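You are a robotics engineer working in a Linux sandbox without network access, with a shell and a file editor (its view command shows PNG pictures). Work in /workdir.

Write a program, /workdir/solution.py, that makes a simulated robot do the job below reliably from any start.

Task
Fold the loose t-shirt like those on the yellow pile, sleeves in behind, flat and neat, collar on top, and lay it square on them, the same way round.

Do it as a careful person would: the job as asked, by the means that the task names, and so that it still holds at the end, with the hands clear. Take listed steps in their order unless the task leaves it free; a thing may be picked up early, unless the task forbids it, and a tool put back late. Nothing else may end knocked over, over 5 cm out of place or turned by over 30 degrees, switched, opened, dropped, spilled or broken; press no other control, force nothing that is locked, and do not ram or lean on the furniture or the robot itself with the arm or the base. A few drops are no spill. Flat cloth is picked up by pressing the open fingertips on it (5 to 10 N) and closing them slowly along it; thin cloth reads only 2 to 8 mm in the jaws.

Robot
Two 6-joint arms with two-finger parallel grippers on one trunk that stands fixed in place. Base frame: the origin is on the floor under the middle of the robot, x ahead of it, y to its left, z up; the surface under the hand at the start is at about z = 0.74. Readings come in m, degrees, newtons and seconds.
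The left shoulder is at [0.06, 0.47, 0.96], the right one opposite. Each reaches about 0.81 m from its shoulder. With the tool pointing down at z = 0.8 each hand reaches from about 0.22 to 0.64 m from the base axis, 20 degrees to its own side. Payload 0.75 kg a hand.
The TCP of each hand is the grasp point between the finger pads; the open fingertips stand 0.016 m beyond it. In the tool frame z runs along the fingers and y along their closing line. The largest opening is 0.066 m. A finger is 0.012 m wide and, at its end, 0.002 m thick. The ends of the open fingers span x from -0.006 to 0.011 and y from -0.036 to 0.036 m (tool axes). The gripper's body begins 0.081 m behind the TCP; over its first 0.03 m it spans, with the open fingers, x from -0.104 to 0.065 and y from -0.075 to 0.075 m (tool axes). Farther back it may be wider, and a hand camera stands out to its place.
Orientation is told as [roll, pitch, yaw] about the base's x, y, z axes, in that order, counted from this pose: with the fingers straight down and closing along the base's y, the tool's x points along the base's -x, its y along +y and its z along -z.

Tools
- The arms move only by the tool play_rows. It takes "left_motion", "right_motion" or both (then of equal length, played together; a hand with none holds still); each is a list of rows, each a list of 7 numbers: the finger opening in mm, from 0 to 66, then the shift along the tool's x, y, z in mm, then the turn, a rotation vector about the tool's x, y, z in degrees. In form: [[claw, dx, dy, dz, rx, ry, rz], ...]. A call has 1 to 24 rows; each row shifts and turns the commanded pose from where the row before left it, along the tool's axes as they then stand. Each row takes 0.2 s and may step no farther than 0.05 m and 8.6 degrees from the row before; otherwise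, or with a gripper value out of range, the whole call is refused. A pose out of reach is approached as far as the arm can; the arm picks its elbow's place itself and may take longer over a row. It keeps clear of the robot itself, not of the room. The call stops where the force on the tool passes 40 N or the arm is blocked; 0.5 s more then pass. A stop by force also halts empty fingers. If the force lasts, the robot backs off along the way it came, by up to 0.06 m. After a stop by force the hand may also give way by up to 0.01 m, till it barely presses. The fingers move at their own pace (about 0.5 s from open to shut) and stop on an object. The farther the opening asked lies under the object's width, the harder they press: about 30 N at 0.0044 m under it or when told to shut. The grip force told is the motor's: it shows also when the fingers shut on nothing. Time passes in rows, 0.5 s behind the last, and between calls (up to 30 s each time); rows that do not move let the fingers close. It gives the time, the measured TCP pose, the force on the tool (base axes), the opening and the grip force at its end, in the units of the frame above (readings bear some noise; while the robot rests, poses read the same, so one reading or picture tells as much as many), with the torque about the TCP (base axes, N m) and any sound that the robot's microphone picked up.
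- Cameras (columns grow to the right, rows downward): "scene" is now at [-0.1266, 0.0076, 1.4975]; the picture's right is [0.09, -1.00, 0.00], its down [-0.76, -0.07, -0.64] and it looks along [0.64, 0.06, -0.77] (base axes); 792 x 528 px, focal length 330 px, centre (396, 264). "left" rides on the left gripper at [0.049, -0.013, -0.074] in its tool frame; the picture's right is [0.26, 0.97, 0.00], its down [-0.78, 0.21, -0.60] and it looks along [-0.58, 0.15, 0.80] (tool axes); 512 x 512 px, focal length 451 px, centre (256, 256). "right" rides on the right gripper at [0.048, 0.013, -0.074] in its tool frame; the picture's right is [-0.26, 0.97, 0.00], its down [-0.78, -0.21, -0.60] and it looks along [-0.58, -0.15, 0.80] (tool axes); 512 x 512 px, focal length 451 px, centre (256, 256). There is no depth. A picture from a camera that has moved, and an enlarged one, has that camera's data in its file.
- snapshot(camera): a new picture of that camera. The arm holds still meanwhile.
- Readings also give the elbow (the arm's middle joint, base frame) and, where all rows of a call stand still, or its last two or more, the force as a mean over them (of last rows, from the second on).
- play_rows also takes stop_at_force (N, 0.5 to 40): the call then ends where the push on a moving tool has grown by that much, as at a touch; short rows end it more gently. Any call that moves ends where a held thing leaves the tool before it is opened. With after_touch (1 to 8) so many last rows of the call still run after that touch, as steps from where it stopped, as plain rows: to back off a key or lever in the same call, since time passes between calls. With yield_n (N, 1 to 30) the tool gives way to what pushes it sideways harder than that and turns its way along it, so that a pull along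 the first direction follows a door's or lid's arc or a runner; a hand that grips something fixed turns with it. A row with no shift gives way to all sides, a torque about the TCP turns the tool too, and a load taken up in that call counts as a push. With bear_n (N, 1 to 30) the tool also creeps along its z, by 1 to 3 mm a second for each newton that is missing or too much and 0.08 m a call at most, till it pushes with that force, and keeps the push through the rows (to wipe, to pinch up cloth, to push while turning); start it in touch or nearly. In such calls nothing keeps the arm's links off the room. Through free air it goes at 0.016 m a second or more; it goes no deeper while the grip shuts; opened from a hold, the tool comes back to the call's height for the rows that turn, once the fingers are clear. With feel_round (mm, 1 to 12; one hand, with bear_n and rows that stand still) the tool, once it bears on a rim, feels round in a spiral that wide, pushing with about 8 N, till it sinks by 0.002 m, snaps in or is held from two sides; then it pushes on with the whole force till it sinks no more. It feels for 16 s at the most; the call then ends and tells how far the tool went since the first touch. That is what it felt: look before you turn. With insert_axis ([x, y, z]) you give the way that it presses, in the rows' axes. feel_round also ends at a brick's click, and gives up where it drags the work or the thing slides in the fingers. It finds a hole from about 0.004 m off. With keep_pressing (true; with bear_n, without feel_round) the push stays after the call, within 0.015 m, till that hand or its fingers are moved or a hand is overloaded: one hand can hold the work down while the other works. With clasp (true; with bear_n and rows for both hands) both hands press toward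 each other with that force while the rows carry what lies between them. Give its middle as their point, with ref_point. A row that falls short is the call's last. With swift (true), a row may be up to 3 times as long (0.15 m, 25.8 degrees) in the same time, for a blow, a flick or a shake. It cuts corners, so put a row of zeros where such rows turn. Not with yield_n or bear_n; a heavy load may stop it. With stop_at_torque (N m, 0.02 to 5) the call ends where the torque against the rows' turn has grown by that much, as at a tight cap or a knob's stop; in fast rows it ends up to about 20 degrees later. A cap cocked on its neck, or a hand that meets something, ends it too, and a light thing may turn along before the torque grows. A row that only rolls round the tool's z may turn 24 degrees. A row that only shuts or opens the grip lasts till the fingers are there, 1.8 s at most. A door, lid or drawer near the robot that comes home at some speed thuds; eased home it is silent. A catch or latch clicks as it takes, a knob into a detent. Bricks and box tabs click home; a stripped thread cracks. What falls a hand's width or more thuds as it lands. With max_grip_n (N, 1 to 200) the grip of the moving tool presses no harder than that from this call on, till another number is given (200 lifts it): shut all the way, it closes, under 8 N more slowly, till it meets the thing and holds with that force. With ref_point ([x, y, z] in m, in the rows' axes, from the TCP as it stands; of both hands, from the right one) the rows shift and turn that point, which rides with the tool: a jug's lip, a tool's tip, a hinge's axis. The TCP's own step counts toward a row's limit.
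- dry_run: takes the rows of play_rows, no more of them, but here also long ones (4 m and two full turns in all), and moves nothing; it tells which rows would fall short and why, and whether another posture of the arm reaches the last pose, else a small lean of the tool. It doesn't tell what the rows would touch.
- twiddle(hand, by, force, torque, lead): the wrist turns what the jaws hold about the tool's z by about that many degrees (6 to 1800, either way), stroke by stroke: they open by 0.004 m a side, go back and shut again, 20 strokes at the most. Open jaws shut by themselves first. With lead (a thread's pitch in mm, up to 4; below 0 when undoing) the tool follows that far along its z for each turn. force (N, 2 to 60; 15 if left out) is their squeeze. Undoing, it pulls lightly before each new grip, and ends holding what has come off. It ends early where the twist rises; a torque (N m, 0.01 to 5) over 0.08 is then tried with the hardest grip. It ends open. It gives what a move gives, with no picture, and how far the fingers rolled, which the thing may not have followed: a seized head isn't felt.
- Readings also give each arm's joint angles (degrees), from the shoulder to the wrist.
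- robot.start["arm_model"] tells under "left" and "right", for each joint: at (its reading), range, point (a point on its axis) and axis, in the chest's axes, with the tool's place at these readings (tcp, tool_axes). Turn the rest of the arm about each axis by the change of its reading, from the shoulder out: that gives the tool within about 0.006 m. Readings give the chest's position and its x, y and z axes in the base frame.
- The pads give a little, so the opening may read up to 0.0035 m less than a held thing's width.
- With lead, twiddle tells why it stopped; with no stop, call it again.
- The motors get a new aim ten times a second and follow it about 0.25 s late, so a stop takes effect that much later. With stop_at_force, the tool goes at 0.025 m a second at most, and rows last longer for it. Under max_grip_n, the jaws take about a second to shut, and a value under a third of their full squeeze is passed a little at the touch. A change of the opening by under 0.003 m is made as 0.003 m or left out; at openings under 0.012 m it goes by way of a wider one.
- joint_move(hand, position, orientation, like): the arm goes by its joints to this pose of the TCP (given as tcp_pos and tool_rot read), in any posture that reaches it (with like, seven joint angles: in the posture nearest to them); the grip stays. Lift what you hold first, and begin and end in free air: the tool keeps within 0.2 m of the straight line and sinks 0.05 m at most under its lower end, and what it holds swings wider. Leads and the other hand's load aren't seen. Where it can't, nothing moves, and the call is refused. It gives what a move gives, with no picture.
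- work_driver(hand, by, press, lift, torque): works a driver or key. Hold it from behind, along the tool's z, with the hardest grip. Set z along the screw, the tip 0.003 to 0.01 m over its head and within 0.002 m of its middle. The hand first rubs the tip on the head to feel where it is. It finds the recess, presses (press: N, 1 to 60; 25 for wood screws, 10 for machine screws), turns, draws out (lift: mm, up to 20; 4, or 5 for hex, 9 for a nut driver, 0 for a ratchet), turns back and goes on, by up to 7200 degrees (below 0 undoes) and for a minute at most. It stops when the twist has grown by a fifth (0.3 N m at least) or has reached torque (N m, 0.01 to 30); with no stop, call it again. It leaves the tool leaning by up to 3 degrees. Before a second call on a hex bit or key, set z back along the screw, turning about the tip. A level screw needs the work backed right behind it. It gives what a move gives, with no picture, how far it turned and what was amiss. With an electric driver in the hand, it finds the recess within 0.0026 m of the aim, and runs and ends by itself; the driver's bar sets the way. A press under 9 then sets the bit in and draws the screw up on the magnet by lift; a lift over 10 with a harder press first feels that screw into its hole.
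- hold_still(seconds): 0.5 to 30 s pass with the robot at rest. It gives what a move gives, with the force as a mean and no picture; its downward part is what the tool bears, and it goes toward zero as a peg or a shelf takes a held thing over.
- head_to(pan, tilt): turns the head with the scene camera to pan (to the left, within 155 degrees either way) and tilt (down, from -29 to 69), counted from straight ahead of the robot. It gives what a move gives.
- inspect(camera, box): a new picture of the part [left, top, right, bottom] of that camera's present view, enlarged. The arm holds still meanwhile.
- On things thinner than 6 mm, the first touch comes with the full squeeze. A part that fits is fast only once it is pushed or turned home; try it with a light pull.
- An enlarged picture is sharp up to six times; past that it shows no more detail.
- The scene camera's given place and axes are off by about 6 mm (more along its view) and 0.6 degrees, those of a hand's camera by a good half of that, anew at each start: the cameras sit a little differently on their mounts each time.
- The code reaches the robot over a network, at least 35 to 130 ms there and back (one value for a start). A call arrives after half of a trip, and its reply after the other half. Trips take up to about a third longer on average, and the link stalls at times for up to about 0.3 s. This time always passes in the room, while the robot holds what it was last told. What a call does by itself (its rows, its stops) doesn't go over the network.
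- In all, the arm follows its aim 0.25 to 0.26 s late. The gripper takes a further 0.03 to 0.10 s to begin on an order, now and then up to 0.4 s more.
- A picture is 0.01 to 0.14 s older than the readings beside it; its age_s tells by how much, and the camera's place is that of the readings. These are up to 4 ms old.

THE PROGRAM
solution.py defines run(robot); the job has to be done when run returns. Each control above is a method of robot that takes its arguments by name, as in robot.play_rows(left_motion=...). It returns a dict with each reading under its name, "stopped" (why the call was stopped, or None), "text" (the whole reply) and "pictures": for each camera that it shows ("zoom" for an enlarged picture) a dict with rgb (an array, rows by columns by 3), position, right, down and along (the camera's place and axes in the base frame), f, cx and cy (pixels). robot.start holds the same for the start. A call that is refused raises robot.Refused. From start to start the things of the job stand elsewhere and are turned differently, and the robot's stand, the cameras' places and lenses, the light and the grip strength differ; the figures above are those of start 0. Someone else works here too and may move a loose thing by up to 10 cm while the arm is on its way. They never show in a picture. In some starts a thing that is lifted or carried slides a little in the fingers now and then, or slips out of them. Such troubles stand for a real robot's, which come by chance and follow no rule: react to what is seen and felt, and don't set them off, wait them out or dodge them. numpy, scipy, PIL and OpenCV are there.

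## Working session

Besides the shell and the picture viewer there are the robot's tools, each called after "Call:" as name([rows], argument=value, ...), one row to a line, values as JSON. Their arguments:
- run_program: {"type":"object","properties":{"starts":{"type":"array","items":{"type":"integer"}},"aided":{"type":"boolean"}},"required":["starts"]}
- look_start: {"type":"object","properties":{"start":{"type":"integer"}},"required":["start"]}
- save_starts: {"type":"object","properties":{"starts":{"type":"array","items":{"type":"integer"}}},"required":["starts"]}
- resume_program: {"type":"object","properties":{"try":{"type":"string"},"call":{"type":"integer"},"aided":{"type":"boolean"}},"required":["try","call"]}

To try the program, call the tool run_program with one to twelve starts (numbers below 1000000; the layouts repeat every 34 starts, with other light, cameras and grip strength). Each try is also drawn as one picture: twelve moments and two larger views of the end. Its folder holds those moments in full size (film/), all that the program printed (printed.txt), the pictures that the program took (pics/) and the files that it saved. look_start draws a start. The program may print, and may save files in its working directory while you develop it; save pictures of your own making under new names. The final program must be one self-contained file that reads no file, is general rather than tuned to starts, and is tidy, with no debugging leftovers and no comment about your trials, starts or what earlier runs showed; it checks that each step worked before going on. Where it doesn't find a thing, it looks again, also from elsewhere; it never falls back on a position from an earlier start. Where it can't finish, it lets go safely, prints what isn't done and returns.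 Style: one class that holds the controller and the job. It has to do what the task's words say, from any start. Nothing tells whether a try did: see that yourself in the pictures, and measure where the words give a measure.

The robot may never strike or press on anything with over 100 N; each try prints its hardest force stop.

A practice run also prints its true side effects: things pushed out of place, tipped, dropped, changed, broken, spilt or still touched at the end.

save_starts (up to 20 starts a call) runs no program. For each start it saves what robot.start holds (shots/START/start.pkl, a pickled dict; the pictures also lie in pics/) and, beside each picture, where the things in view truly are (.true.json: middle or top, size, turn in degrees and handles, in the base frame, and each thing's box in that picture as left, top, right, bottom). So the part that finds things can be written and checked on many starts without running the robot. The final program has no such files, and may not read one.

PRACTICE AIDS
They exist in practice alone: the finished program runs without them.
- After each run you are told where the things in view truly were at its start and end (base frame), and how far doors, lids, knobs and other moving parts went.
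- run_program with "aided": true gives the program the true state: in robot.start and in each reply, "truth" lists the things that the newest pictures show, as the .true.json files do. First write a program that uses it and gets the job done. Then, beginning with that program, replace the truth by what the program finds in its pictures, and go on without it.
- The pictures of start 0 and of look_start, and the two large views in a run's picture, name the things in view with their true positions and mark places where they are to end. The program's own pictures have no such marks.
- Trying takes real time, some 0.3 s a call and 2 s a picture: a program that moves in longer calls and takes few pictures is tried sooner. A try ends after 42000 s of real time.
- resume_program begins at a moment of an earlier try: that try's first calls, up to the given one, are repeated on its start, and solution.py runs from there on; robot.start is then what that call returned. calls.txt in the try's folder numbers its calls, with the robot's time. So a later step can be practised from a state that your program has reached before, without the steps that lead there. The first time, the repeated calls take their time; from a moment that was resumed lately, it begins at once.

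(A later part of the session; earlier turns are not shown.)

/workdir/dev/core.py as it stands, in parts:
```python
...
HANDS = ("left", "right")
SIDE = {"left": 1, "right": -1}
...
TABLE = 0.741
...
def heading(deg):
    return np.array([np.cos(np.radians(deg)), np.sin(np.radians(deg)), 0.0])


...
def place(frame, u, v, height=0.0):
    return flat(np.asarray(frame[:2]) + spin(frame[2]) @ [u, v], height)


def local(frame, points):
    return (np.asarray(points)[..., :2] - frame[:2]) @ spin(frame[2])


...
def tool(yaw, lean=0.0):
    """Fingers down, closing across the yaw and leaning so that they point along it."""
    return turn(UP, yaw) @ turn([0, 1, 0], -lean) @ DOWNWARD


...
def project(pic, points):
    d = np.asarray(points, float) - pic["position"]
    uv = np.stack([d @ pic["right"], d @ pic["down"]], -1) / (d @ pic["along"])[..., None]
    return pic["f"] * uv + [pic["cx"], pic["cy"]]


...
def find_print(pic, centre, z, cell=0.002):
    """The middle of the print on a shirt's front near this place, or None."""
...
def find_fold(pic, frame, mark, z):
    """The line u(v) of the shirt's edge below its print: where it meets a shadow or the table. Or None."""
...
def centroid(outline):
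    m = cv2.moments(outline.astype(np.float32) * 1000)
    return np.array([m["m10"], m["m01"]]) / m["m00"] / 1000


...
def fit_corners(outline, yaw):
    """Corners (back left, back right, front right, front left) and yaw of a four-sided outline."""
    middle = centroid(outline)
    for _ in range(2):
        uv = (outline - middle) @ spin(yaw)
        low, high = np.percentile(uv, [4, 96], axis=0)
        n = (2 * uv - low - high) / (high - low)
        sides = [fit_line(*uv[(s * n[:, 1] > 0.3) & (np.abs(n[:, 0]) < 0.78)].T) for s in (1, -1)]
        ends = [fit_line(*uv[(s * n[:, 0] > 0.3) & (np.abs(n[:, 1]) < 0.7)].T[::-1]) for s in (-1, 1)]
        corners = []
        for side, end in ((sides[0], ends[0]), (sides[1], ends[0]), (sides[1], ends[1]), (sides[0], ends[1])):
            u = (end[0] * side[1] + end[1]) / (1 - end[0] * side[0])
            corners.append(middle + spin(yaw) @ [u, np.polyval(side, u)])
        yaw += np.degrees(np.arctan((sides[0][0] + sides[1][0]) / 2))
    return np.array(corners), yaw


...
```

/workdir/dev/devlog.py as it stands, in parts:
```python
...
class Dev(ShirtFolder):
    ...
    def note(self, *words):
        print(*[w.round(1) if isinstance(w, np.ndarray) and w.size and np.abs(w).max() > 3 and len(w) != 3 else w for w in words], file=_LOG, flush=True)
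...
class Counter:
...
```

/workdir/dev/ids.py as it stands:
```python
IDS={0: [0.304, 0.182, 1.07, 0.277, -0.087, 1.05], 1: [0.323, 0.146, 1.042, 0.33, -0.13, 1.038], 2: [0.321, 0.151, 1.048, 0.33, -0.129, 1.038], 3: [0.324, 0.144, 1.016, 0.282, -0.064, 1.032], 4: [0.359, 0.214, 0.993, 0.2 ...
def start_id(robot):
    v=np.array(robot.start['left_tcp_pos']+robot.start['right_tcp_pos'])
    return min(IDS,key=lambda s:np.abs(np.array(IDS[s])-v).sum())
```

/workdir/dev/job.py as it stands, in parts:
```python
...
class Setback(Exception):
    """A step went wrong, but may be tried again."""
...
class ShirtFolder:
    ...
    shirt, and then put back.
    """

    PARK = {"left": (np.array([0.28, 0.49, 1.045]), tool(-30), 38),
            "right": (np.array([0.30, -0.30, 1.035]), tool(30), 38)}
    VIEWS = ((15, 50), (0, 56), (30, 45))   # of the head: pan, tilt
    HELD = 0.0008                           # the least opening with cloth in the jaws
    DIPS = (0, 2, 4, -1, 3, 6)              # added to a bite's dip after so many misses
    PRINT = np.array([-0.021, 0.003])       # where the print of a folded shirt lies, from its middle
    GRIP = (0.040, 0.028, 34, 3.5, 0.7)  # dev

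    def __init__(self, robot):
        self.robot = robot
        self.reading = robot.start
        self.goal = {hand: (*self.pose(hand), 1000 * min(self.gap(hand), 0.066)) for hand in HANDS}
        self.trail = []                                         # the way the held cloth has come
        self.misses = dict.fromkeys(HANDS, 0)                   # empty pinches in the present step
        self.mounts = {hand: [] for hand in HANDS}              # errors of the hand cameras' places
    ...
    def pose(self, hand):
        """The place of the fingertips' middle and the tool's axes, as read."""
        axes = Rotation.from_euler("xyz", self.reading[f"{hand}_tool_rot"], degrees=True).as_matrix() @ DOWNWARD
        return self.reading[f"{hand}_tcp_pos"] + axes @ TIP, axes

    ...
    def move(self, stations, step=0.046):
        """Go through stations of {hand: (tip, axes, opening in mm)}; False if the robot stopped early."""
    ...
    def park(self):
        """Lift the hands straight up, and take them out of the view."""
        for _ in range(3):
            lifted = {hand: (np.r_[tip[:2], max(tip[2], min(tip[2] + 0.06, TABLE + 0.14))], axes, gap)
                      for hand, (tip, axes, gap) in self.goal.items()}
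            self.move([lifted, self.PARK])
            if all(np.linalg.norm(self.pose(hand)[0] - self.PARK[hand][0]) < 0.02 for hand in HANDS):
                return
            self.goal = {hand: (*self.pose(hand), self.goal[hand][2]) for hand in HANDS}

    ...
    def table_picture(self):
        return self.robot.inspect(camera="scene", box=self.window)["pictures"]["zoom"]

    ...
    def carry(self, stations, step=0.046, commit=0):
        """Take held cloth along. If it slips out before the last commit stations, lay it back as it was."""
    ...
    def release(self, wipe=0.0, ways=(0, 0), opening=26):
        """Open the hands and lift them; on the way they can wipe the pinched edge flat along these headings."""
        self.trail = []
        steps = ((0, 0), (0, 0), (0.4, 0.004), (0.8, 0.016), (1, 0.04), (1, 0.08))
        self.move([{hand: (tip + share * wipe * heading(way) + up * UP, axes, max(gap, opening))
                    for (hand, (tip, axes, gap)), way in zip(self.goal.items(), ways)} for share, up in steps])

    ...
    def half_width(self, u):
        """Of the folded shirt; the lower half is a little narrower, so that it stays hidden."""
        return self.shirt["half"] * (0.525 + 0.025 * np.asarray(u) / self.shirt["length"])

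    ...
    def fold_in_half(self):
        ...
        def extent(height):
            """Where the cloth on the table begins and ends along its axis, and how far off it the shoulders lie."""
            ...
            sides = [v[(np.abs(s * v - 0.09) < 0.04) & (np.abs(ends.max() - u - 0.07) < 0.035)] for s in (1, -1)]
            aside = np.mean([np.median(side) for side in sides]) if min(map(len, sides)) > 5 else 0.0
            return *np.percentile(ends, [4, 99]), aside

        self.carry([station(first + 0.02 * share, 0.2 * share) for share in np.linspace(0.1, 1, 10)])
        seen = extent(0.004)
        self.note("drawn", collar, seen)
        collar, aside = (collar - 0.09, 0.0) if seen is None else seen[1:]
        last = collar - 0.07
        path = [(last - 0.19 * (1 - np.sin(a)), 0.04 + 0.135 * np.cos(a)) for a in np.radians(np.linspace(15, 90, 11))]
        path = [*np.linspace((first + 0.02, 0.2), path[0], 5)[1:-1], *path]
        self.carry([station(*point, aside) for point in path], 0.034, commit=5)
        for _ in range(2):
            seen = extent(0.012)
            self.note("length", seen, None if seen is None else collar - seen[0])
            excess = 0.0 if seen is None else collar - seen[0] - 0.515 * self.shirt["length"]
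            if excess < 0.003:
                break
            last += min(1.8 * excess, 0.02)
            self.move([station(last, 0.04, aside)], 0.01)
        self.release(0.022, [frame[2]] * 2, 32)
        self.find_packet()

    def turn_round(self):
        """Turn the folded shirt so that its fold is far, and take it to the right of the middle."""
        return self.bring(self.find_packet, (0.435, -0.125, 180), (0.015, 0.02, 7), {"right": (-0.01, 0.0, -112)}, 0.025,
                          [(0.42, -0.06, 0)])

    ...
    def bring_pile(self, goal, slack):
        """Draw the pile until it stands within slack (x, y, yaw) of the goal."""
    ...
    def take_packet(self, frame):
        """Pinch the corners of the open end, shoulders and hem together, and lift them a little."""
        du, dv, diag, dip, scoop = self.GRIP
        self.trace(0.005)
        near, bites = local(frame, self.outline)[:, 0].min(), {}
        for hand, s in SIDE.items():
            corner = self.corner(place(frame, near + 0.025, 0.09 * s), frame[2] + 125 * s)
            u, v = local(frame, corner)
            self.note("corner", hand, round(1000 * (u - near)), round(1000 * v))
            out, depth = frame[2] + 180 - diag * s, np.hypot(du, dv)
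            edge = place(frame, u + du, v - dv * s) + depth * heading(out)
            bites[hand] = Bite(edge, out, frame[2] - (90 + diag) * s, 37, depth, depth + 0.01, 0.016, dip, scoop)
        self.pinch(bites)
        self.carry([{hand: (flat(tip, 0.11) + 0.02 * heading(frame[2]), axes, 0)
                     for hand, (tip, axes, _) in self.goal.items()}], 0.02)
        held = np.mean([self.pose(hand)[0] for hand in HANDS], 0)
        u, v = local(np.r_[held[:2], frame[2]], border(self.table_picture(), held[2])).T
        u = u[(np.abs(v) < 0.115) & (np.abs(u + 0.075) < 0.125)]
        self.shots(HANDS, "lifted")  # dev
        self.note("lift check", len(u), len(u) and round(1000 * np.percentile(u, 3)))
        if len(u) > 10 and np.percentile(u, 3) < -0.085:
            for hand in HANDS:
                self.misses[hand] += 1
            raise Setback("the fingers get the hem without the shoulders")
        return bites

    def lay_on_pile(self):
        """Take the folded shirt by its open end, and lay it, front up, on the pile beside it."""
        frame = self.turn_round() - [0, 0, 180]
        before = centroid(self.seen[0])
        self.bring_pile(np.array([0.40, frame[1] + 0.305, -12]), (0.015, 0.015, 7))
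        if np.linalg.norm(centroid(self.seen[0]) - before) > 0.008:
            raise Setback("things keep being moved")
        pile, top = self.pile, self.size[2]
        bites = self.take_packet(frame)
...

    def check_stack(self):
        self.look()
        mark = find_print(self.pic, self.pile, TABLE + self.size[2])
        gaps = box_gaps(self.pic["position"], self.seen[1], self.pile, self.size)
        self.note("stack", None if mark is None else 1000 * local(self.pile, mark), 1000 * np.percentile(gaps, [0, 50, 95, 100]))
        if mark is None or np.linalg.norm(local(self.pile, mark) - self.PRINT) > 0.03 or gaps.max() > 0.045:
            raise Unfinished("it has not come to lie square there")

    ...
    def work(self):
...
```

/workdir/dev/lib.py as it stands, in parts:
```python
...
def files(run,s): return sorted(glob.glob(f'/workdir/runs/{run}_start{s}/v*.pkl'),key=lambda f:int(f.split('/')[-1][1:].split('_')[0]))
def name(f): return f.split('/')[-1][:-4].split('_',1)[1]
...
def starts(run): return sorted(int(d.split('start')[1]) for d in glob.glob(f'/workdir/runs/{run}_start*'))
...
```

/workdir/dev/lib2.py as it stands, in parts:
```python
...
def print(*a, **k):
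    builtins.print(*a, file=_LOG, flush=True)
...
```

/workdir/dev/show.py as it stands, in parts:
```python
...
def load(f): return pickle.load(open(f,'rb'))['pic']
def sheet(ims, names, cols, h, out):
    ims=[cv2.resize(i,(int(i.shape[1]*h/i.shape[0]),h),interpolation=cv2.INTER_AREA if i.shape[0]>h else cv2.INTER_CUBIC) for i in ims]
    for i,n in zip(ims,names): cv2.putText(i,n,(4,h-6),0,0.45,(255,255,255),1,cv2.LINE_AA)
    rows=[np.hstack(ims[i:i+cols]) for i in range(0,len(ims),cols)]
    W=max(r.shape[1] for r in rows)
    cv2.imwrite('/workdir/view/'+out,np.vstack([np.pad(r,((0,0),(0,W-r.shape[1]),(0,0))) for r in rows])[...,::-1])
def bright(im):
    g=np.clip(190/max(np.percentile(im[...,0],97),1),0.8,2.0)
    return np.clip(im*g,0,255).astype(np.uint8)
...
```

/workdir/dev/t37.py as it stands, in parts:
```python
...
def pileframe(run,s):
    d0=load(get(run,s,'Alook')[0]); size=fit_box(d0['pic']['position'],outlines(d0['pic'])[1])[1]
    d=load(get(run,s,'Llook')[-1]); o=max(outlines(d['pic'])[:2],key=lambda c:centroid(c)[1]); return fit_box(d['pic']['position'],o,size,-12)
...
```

```bash
cd /workdir/dev; python3 - <<'E'
from show import *; from lib import *; from core import *
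ims=[];names=[]
for s in (2,16):
  for n,i in (('Llook',-1),('Clook',0)):
    d=load(get('015',s,n)[i]); pic=d['pic']; im=bright(pic['rgb']).copy()
    d0=load(get('015',s,'Llook')[-1])
    P=[t for t in d0['truth'] if t['name']=='folded t-shirt' and t['centre'][2]>.79][0]
    fr=np.r_[P['centre'][:2],P['yaw']+90]
    C=np.array([place(fr,a*.1145,b*.0945,0.052) for a,b in ((1,1),(1,-1),(-1,-1),(-1,1))])
    if n=='Llook': cv2.polylines(im,[project(pic,C).astype(np.int32)],True,(0,0,255),1)
    else:
        t=[t for t in d['truth'] if 'loose' in t['name']][0]
        cv2.polylines(im,[project(pic,np.array(t['corners'])).astype(np.int32)],True,(255,0,0),1)
    c=np.r_[fr[:2],.8]; u,v=project(pic,c).astype(int); r=int(.17*pic['f']/np.linalg.norm(pic['position']-c))
    ims.append(im[v-r:v+r,u-r:u+r]); names.append(f'{s} {n}')
sheet(ims,names,4,390,'a.png')
E
```

```text
(no output)
```

View /workdir/view/a.png

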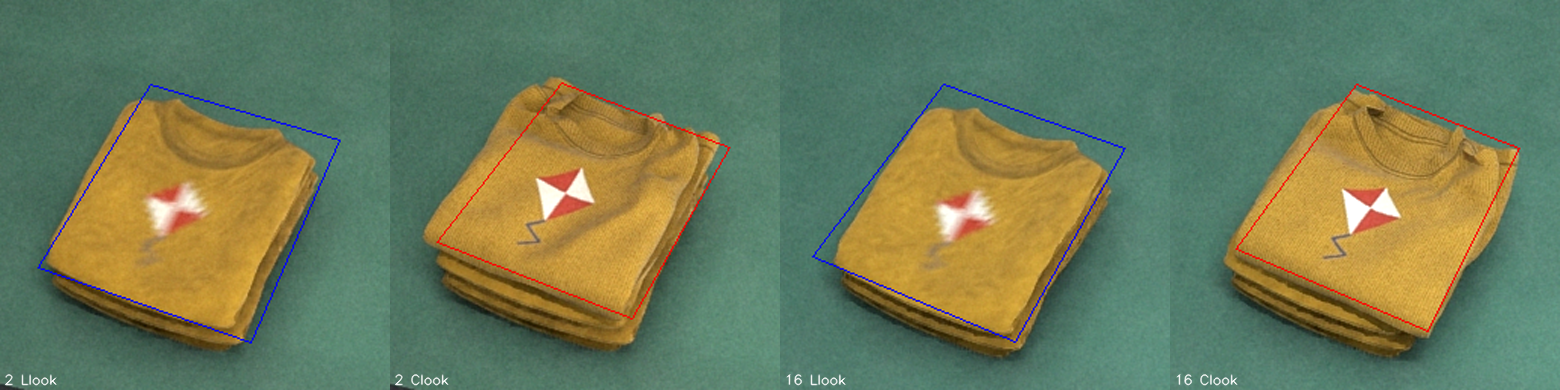

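```bash
cd /workdir/dev; cat > t39.py <<'E'
from t37 import *
run=sys.argv[1]; R=[]
for s in starts(run):
    if not get(run,s,'Llast'): continue
    fr,size=pileframe(run,s); top=TABLE+size[2]; o=[s]; fs=files(run,s); k=fs.index(get(run,s,'Lhang')[-1])
    P=[p for f in get(run,s,'Llook')[-1:]+fs[k-1:k+1] for p in load(f)['truth'] if p['name']=='folded t-shirt' and p['centre'][2]>.79 and p['centre'][1]<.3]
    if not P: continue
    tf=np.r_[P[0]['centre'][:2],(P[0]['yaw']+45)%90-45]
    d=load(get(run,s,'Llook')[-1]); m=find_print(d['pic'],fr,top)
    L=None if m is None else find_fold(d['pic'],fr,local(fr,m),top-.008)
    o+=['print',1000*local(fr,m),'fold',None if L is None else 1000*np.polyval(L,[.065,-.065]),'true in fit',1000*local(fr,tf),round(tf[2]-fr[2],1)]
    D=[]
    for f in [f for f in fs[k:] if name(f) in ('Lheld','Clook')][-2:]:
        d=load(f); m2=find_print(d['pic'],fr,top+.03)
        L2=None if m2 is None else find_fold(d['pic'],fr,local(fr,m2),top+.012)
        t=[t for t in d['truth'] if 'loose' in t['name']][0]; C=local(tf,np.array(t['corners'])); C=C[np.argsort(C[:,0])]; T=np.polyfit(C[:2,1],C[:2,0],1)
        D.append(np.r_[1000*(np.polyval(L2,[.065,-.065])-np.polyval(T,[.065,-.065])),1000*(local(fr,m2)[1]-C[:,1].mean())])
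    o+=['bias',np.mean(D,0)]
    if L is not None: R.append(np.r_[1000*np.polyval(L,[.065,-.065]),1000*local(fr,m)[1],np.mean(D,0)])
    print(*o)
R=np.array(R); np.set_printoptions(precision=1); print(R.mean(0),R.std(0),(R[:,3:]-R[:,:3]).mean(0),(R[:,3:]-R[:,:3]).std(0))
E
python3 t39.py 015 | sed 's/\. / /g; s/  */ /g'; python3 t39.py 014 | sed 's/\. / /g; s/  */ /g'
```

```text
0 print [-14 2.] fold [-104 -105.] true in fit [-1 4.] 2.0 bias [2 6 4.]
1 print [-14 2.] fold [-105 -105.] true in fit [-13 13.] 2.7 bias [ 4 13 9.]
2 print [-14 4.] fold [-106 -107.] true in fit [ 8 -8.] 1.4 bias [-1 7 3.]
3 print [-14 2.] fold [-107 -106.] true in fit [-2 2.] 1.6 bias [-1 8 13.]
5 print [-15 3.] fold [-106 -107.] true in fit [ 6 -5.] 1.8 bias [1 9 4.]
8 print [-13 1.] fold [-102 -102.] true in fit [16 -7.] 2.7 bias [ 4 10 9.]
9 print [-13 3.] fold [-104 -103.] true in fit [23 4.] 1.6 bias [1 4 7.]
12 print [-13 3.] fold [-106 -106.] true in fit [1 5.] 2.0 bias [1 8 9.]
14 print [-14 3.] fold [-106 -106.] true in fit [-3 5.] 2.0 bias [ 5 10 8.]
16 print [-13 1.] fold [-104 -103.] true in fit [13 2.] 1.2 bias [5 8 2.]
19 print [-14 -1.] fold [-106 -104.] true in fit [ 13 -10.] 1.3 bias [ 4 4 10.]
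[-105.1 -104.9 2 2.3 8 7.2] [1.3 1.6 1.2 2.1 2.6 3.1] [107.4 112.8 5.2] [2.1 3.2 3.6]Traceback (most recent call last):
  File "/workdir/dev/t39.py", line 17, in <module>
    D.append(np.r_[1000*(np.polyval(L2,[.065,-.065])-np.polyval(T,[.065,-.065])),1000*(local(fr,m2)[1]-C[:,1].mean())])
                         ~~~~~~~~~~^^^^^^^^^^^^^^^^^
    for pv in p:
              ^
TypeError: iteration over a 0-d array
```

```bash
cd /workdir/runs; for s in 0 1 2 3 4 5 8 9 12 14 16 19; do echo -n "$s: "; sed -n '/step fold_in_half/,/step lay_on/p' 015_start$s/log.txt | grep -E "^(length|folded|SETBACK)" | tail -n +2 | awk '{ if ($1=="length") printf "len %.3f ", $NF; else if ($1=="SETBACK") printf "SB "; else last=$0 } END {print last}' | sed 's/  */ /g'; done; cd ../dev; python3 rows.py 015 260 0,1,2,3,5,8,9,12,14,16,19,4 Llook:-1@0.14 6
```

```text
0: len 0.226 folded [0.507 0.009 0.152] [-105. 80.4 -106. -80.4 104.7 -88.9 106.3 89. ]
1: len 0.230 folded [ 0.523 -0.007 -0.449] [-103. 83.1 -109.2 -83.1 104.7 -87.9 107.5 87.8]
2: len 0.228 folded [ 0.509 0.004 -0.214] [-106.7 85. -102.6 -85.2 101.6 -92.3 107.7 92.4]
3: len 0.225 folded [ 0.521 -0.005 -0.707] [-103.5 84.6 -104. -84.7 101.2 -88.1 106.3 88.1]
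4: SB len 0.215 folded [0.524 0.004 1.568] [-100.7 86.2 -104.8 -86.1 110.1 -88.4 95.4 88.3]
5: len 0.229 folded [0.496 0.007 4.971] [-108.8 89.9 -102.2 -89.9 106.9 -90.4 104.1 90.4]
8: len 0.225 folded [0.49 0.024 1.597] [-104.7 83.6 -102.2 -83.7 102.4 -91.9 104.5 92. ]
9: len 0.231 folded [0.483 0.013 1.566] [-109.6 86.7 -103.6 -86.8 107. -93.2 106.3 93.2]
12: len 0.226 folded [ 0.514 -0.01 -0.45 ] [-101.9 81.8 -106.3 -81.6 106.7 -87.4 101.5 87.2]
14: len 0.225 folded [ 0.522 -0.011 -0.114] [-104.2 83.3 -104.2 -83.3 103.1 -90.8 105.3 90.8]
16: len 0.225 folded [ 0.52 0.006 -0.226] [-102.9 84.4 -104.6 -84.4 102.3 -91.8 105.2 91.8]
19: len 0.231 folded [0.523 0.026 1.711] [-103.2 93.4 -105. -93.5 99.4 -99.5 108.8 99.6]
```

View /workdir/view/a.png

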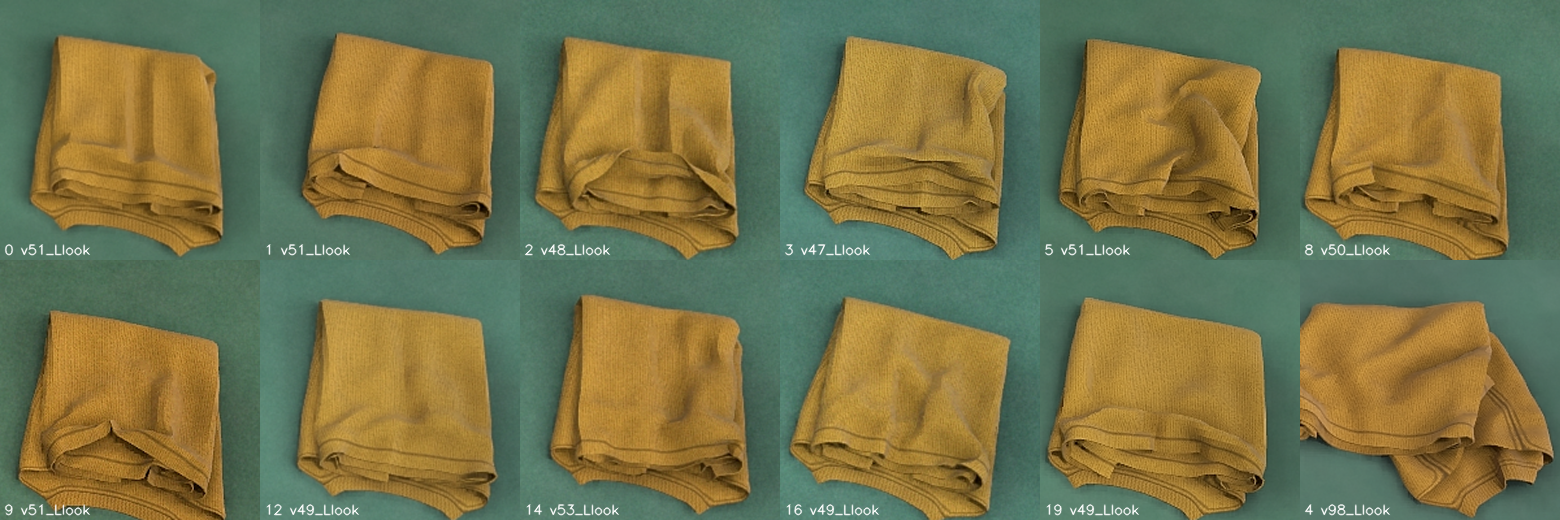

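```bash
cd /workdir/dev; cp job.py job15.py; cp core.py core15.py; python3 - <<'E'
s=open('job.py').read()
a=s.index("    def lay_on_pile(self):"); b=s.index("    def check_stack(self):")
new='''    def lay_miss(self):
        """How far the fold lies short of its place, left and right, and how far aside the held end is; or None."""
        pic, top = self.table_picture(), TABLE + self.size[2]
        mark = find_print(pic, self.pile, top + 0.03)
        if mark is None:
            return None
        mark = local(self.pile, mark)
        fold = find_fold(pic, self.pile, mark, top + 0.012)
        if fold is None:
            short = np.full(2, self.PRINT[0] - mark[0])
        else:
            short = -self.size[0] / 2 - np.array([0.011, 0.007]) - np.polyval(fold, [0.065, -0.065])
        self.note("miss", 1000 * mark, fold is None, 1000 * short, round(1000 * (mark[1] - self.PRINT[1] + 0.6 * (short[0] - short[1]))))
        return short, mark[1] - self.PRINT[1] + 0.6 * (short[0] - short[1])

    def lay_down(self, half):
        """Drape the hanging shirt over the pile's near edge, and draw it on until the folds are flush."""
        frame = self.pile + np.mean(list(self.offset.values()), 0)
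        lead, aside = np.array([-0.003, 0.003]), 0.008
        path = ((-0.13, 0.155), (-0.08, 0.136), (-0.03, 0.115), (0.01, 0.085), (0.028, 0.055), (0.036, 0.03))

        def station(u, height):
            return {hand: (place(frame, u + ahead, aside + half * s, self.size[2] + height), tool(frame[2] - 65 * s, 41), 0)
                    for (hand, s), ahead in zip(SIDE.items(), lead)}

        self.carry([station(path[0][0], 0.21), station(*path[0])], 0.03)
        self.shot("hang")  # dev
        for attempt in range(3):
            self.move([station(*point) for point in path], 0.018)
            short, off = self.lay_miss() or (np.full(2, 0.02), 0.0)
            if attempt == 0 and self.AGAIN: off += 1e-9; force = True  # dev
            else: force = False  # dev
            if not force and (attempt == 2 or (abs(off) < 0.009 + 0.003 * attempt and short.min() > -0.006)):
                break
            self.move([station(*point) for point in path[::-1]], 0.025)
            lead, aside = lead + np.clip(short - 0.015, -0.025, 0.02), aside - np.clip(off, -0.04, 0.04)
            self.shot("hang")  # dev
        for _ in range(4):
            lead = lead + np.clip(0.8 * short, 0, 0.025)
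            lead = np.minimum(lead, lead.min() + 0.03)
            self.note("lead", 1000 * lead, round(1000 * aside))
            self.move([station(*path[-1])], 0.008)
            short, _ = self.lay_miss() or (np.zeros(2), 0.0)
            if short.max() < 0.005:
                break
        self.shot("last")  # dev

    def lay_on_pile(self):
        """Take the folded shirt by its open end, and lay it, front up, on the pile beside it."""
        frame = self.turn_round() - [0, 0, 180]
        before = centroid(self.seen[0])
        self.bring_pile(np.array([0.40, frame[1] + 0.305, -12]), (0.015, 0.015, 7))
        if np.linalg.norm(centroid(self.seen[0]) - before) > 0.008:
            raise Setback("things keep being moved")
        self.take_packet(frame)
        left, right = (self.pose(hand)[0][:2] for hand in HANDS)
        grip, half = np.r_[(left + right) / 2, frame[2]], np.linalg.norm(left - right) / 2
        self.carry([{hand: (place(grip, u, (half + more) * s, height), tool(frame[2] - yaw * s, 41), 0)
                     for hand, s in SIDE.items()}
                    for u, more, height, yaw in ((0.0, 0.001, 0.2, 105), (-0.02, 0.004, 0.27, 85))], 0.03)
        self.shot("hang")  # dev
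        self.lay_down(half + self.SPREAD)
        ways = [self.pile[2] + 25 * s for s in SIDE.values()]
        self.move([{hand: (tip + 0.016 * share * heading(way), axes, 8 + 32 * share)    # the near fingers stay put
                    for (hand, (tip, axes, _)), way in zip(self.goal.items(), ways)} for share in (0.25, 0.6, 1)])
        self.shot("open")  # dev
        self.release(0.028, ways, 40)
        self.stacked, self.size = True, self.size + [0.0, 0.0, 0.025]

'''
s=s[:a]+new+s[b:]
s=s.replace('''            raise Setback("the fingers get the hem without the shoulders")
        return bites
''','''            raise Setback("the fingers get the hem without the shoulders")
''')
s=s.replace("    GRIP = (0.040, 0.028, 34, 3.5, 0.7)  # dev","    GRIP = (0.047, 0.025, 20, 5.5, 0.3)  # dev\n    SPREAD = 0.007  # dev\n    AGAIN = False  # dev")
s=s.replace("PRINT = np.array([-0.021, 0.003])","PRINT = np.array([-0.019, 0.005])")
s=s.replace("last = collar - 0.07","last = collar - 0.09").replace("0.515 * self.shirt","0.522 * self.shirt")
s=s.replace('''        for _ in range(2):
            seen = extent(0.012)''','''        for _ in range(3):
            seen = extent(0.012)''')
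s=s.replace("(0.525 + 0.025","(0.53 + 0.025")
open('job.py','w').write(s)
E
cat > e15.py <<'E'
def run(robot):
    sid = start_id(robot); job = Dev(Counter(robot))
    k = [0,3,4,6,7,8,9,10,13,15,16,19].index(sid)
    job.GRIP = (*((0.047, 0.023, 20), (0.047, 0.028, 20), (0.049, 0.025, 14))[k % 3], *((5.5, 0.3), (5.5, 0.3), (6, 0.6), (6, 0.6))[k % 4])
    job.AGAIN = k % 2 == 1
    job.note('start', sid, job.GRIP, job.AGAIN)
    try: job.work()
    except Exception: job.note(traceback.format_exc())
E
cat fake3.py | head -70; python3 fake3.py 3 0 2>&1 | uniq | grep -v "table\|platform 5\|platform 6\|push" | tail -40
```

```text
"""Kinematic check with a drawn world."""
import sys, os, pickle, numpy as np, cv2
from fake import Fake
from ik import ik
os.makedirs('/tmp/fk',exist_ok=True); os.chdir('/tmp/fk')
BODY=np.array([[0,y,z] for y in(-.075,-.04,0,.04,.075) for z in(-.081,-.11)]+[[x,y,z] for x in(-.104,-.06,.065) for y in(-.02,.02) for z in(-.081,-.11)]+[[0,0,z] for z in (0.016,-0.03,-.15,-.2)])
class F2(Fake):
    def play_rows(s,left_motion=None,right_motion=None,**k):
        n=len(left_motion or right_motion); assert n<=24; t=s.t; best=1; plat=1; lean=0
        for i in range(n):
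            r=super().play_rows(left_motion and left_motion[i:i+1],right_motion and right_motion[i:i+1],**k); s.n-=1
            B={h:BODY@s.R[h].T+s.p[h] for h in s.p}
            best=min(best,np.linalg.norm(B['left'][:,None]-B['right'][None],axis=2).min())
            for h in s.p:
                q=ik(h,s.p[h],s.R[h])
                if max(abs(q[5]),abs(q[3]))>168 and q[4]>15: print('  joint',s.n,h,s.p[h].round(2),q.round())
            lean=max(lean,*[np.degrees(np.arccos(min(1,-s.R[h][2,2]))) for h in s.R])
            for h in B:
                low=B[h][B[h][:,2]<0.87]
                if len(low): plat=min(plat,low[:,0].min())
        if lean>55: print('  lean',s.n,round(lean),s.p)
        s.t=t+0.2*n+0.7; s.n+=1; r['time']=s.t
        for h in B:
            uv=local(W_['pile'],B[h]); k=(abs(uv[:,0])<.105)&(abs(uv[:,1])<.088)&(B[h][:,2]<.741+W_['h']+.008); k[-4:-2]=False
            if k.any(): print('  pile',s.n,h,s.p[h])
        if best<0.06: print('  close',s.n,round(best,3),s.p)
        if plat<0.19: print('  platform',s.n,round(plat,3),s.p)
        return r
    def inspect(s,camera,box): return s.rep({'zoom':s.draw()})
CAM=pickle.load(open('/workdir/runs/009_start2/v01_start.pkl','rb'))['pic']
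for sid in sys.argv[1:]:
    g={}; exec(compile(open('/workdir/solution.py').read(),'solution','exec'),g)
    J=g['ShirtFolder']; place=g['place']; project=g['project']; local=g['local']; spin=g['spin']; rng=np.random.default_rng(int(sid))
    half=[(0,0),(0,.166),(.263,.166),(.254,.205),(.346,.254),(.404,.155),(.45,.052),(.434,0)]
    K=np.array(half+[(u,-v) for u,v in half[::-1]]); K=np.vstack([np.linspace(a,b,20) for a,b in zip(K,K[1:])])
    W=dict(F=np.array([.2485,.028,5.]),K=K,n=0,pile=np.array(eval(os.environ.get('HOME_POSE','[0.5,0.45,22.]'))),h=.063)
    W_=W
    def draw():
        im=np.zeros((528,792,3),np.uint8); im[:]=(70,130,100)
        if W['n']<4 and not (W['n']==3 and f.st['left_finger_gap']<.01 and f.p['left'][2]>.8): cv2.fillPoly(im,[(16*project(CAM,[place(W['F'],*p,.003) for p in W['K']+[-.09*(W['n']==2 and f.st['left_finger_gap']<.01 and f.p['left'][2]>.77 and f.p['left'][1]<.2),0]])).astype(np.int32)],(200,150,40),shift=4)
        P=project(CAM,[place(W['pile'],u*.094,v*.085,z) for u in(-1,1) for v in(-1,1) for z in(0,W['h'])])
        cv2.fillPoly(im,[cv2.convexHull((16*P).astype(np.int32))],(200,150,40),shift=4)
        return dict(CAM,rgb=im)
    slide,release=J.slide,J.release
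    def slide2(s,frame,goal,*a):
        slide(s,frame,goal,*a); uv=local(frame,W['F']); e=rng.normal(size=3)*[.006,.01,3]
        W['F']=np.r_[place(goal+e,*uv)[:2],W['F'][2]+goal[2]+e[2]-frame[2]]
    def release2(s,*a):
        release(s,*a); W['n']+=1; K=W['K']=W['K'].copy()
        if W['n']==1: K[:,1]=np.minimum(K[:,1],.094)
        if W['n']==2: K[:,1]=np.maximum(K[:,1],-.094)
        if W['n']==3: K[:,0]=np.maximum(K[:,0],.22)-.09
        if W['n']==4: W['h']=.085
    dp,pp=J.draw_pile,J.push_pile
    def dp2(s,goal): dp(s,goal); W['pile']=goal+rng.normal(size=3)*[.004,.004,2]; print('  drawn',W['pile'])
    def pp2(s,hand,*a):
        r=pp(s,hand,*a); W['pile']=r+rng.normal(size=3)*[.005,.005,2]; print('  push',hand,np.round(a[:2],2),W['pile']); return r
    J.draw_pile,J.push_pile=dp2,pp2
    J.slide,J.release=slide2,release2; J.aim=lambda *a,**k:None
    f=F2(int(sid)); f.draw=draw; g['run'](f); print(sid,'time',round(f.t,1),'calls',f.n,W['pile'])
    log=open('log.txt').read() if 'Dev' in g else ''
    if 'Traceback' in log: print(log[log.index('Traceback'):])
    print(*[l for l in log.split('\n') if 'SETBACK' in l])
  drawn [  0.399   0.182 -14.11 ]
Not done: the shirt is not folded and on its pile, as it has not come to lie square there.
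3 time 195.0 calls 140 [ 0.511  0.453 23.32 ]

  drawn [  0.397   0.175 -12.633]
Not done: the shirt is not folded and on its pile, as it has not come to lie square there.
0 time 202.5 calls 146 [ 0.508  0.451 23.832]
```

```bash
cd /workdir/dev; cat core.py job.py devlog.py ids.py e15.py > ../solution.py; python3 fake3.py 3 0 2>&1 | uniq | grep -v "table\|platform 5\|platform 6\|push" | tail -40; grep -n "lead\|miss" /tmp/fk/log.txt
```

```text
  drawn [  0.399   0.182 -14.11 ]
Not done: the shirt is not folded and on its pile, as it has not come to lie square there.
3 time 202.6 calls 145 [ 0.511  0.453 23.32 ]

  drawn [  0.397   0.175 -12.633]
Not done: the shirt is not folded and on its pile, as it has not come to lie square there.
0 time 203.3 calls 147 [ 0.508  0.451 23.832]

173:lead [13. 19.] 8
```

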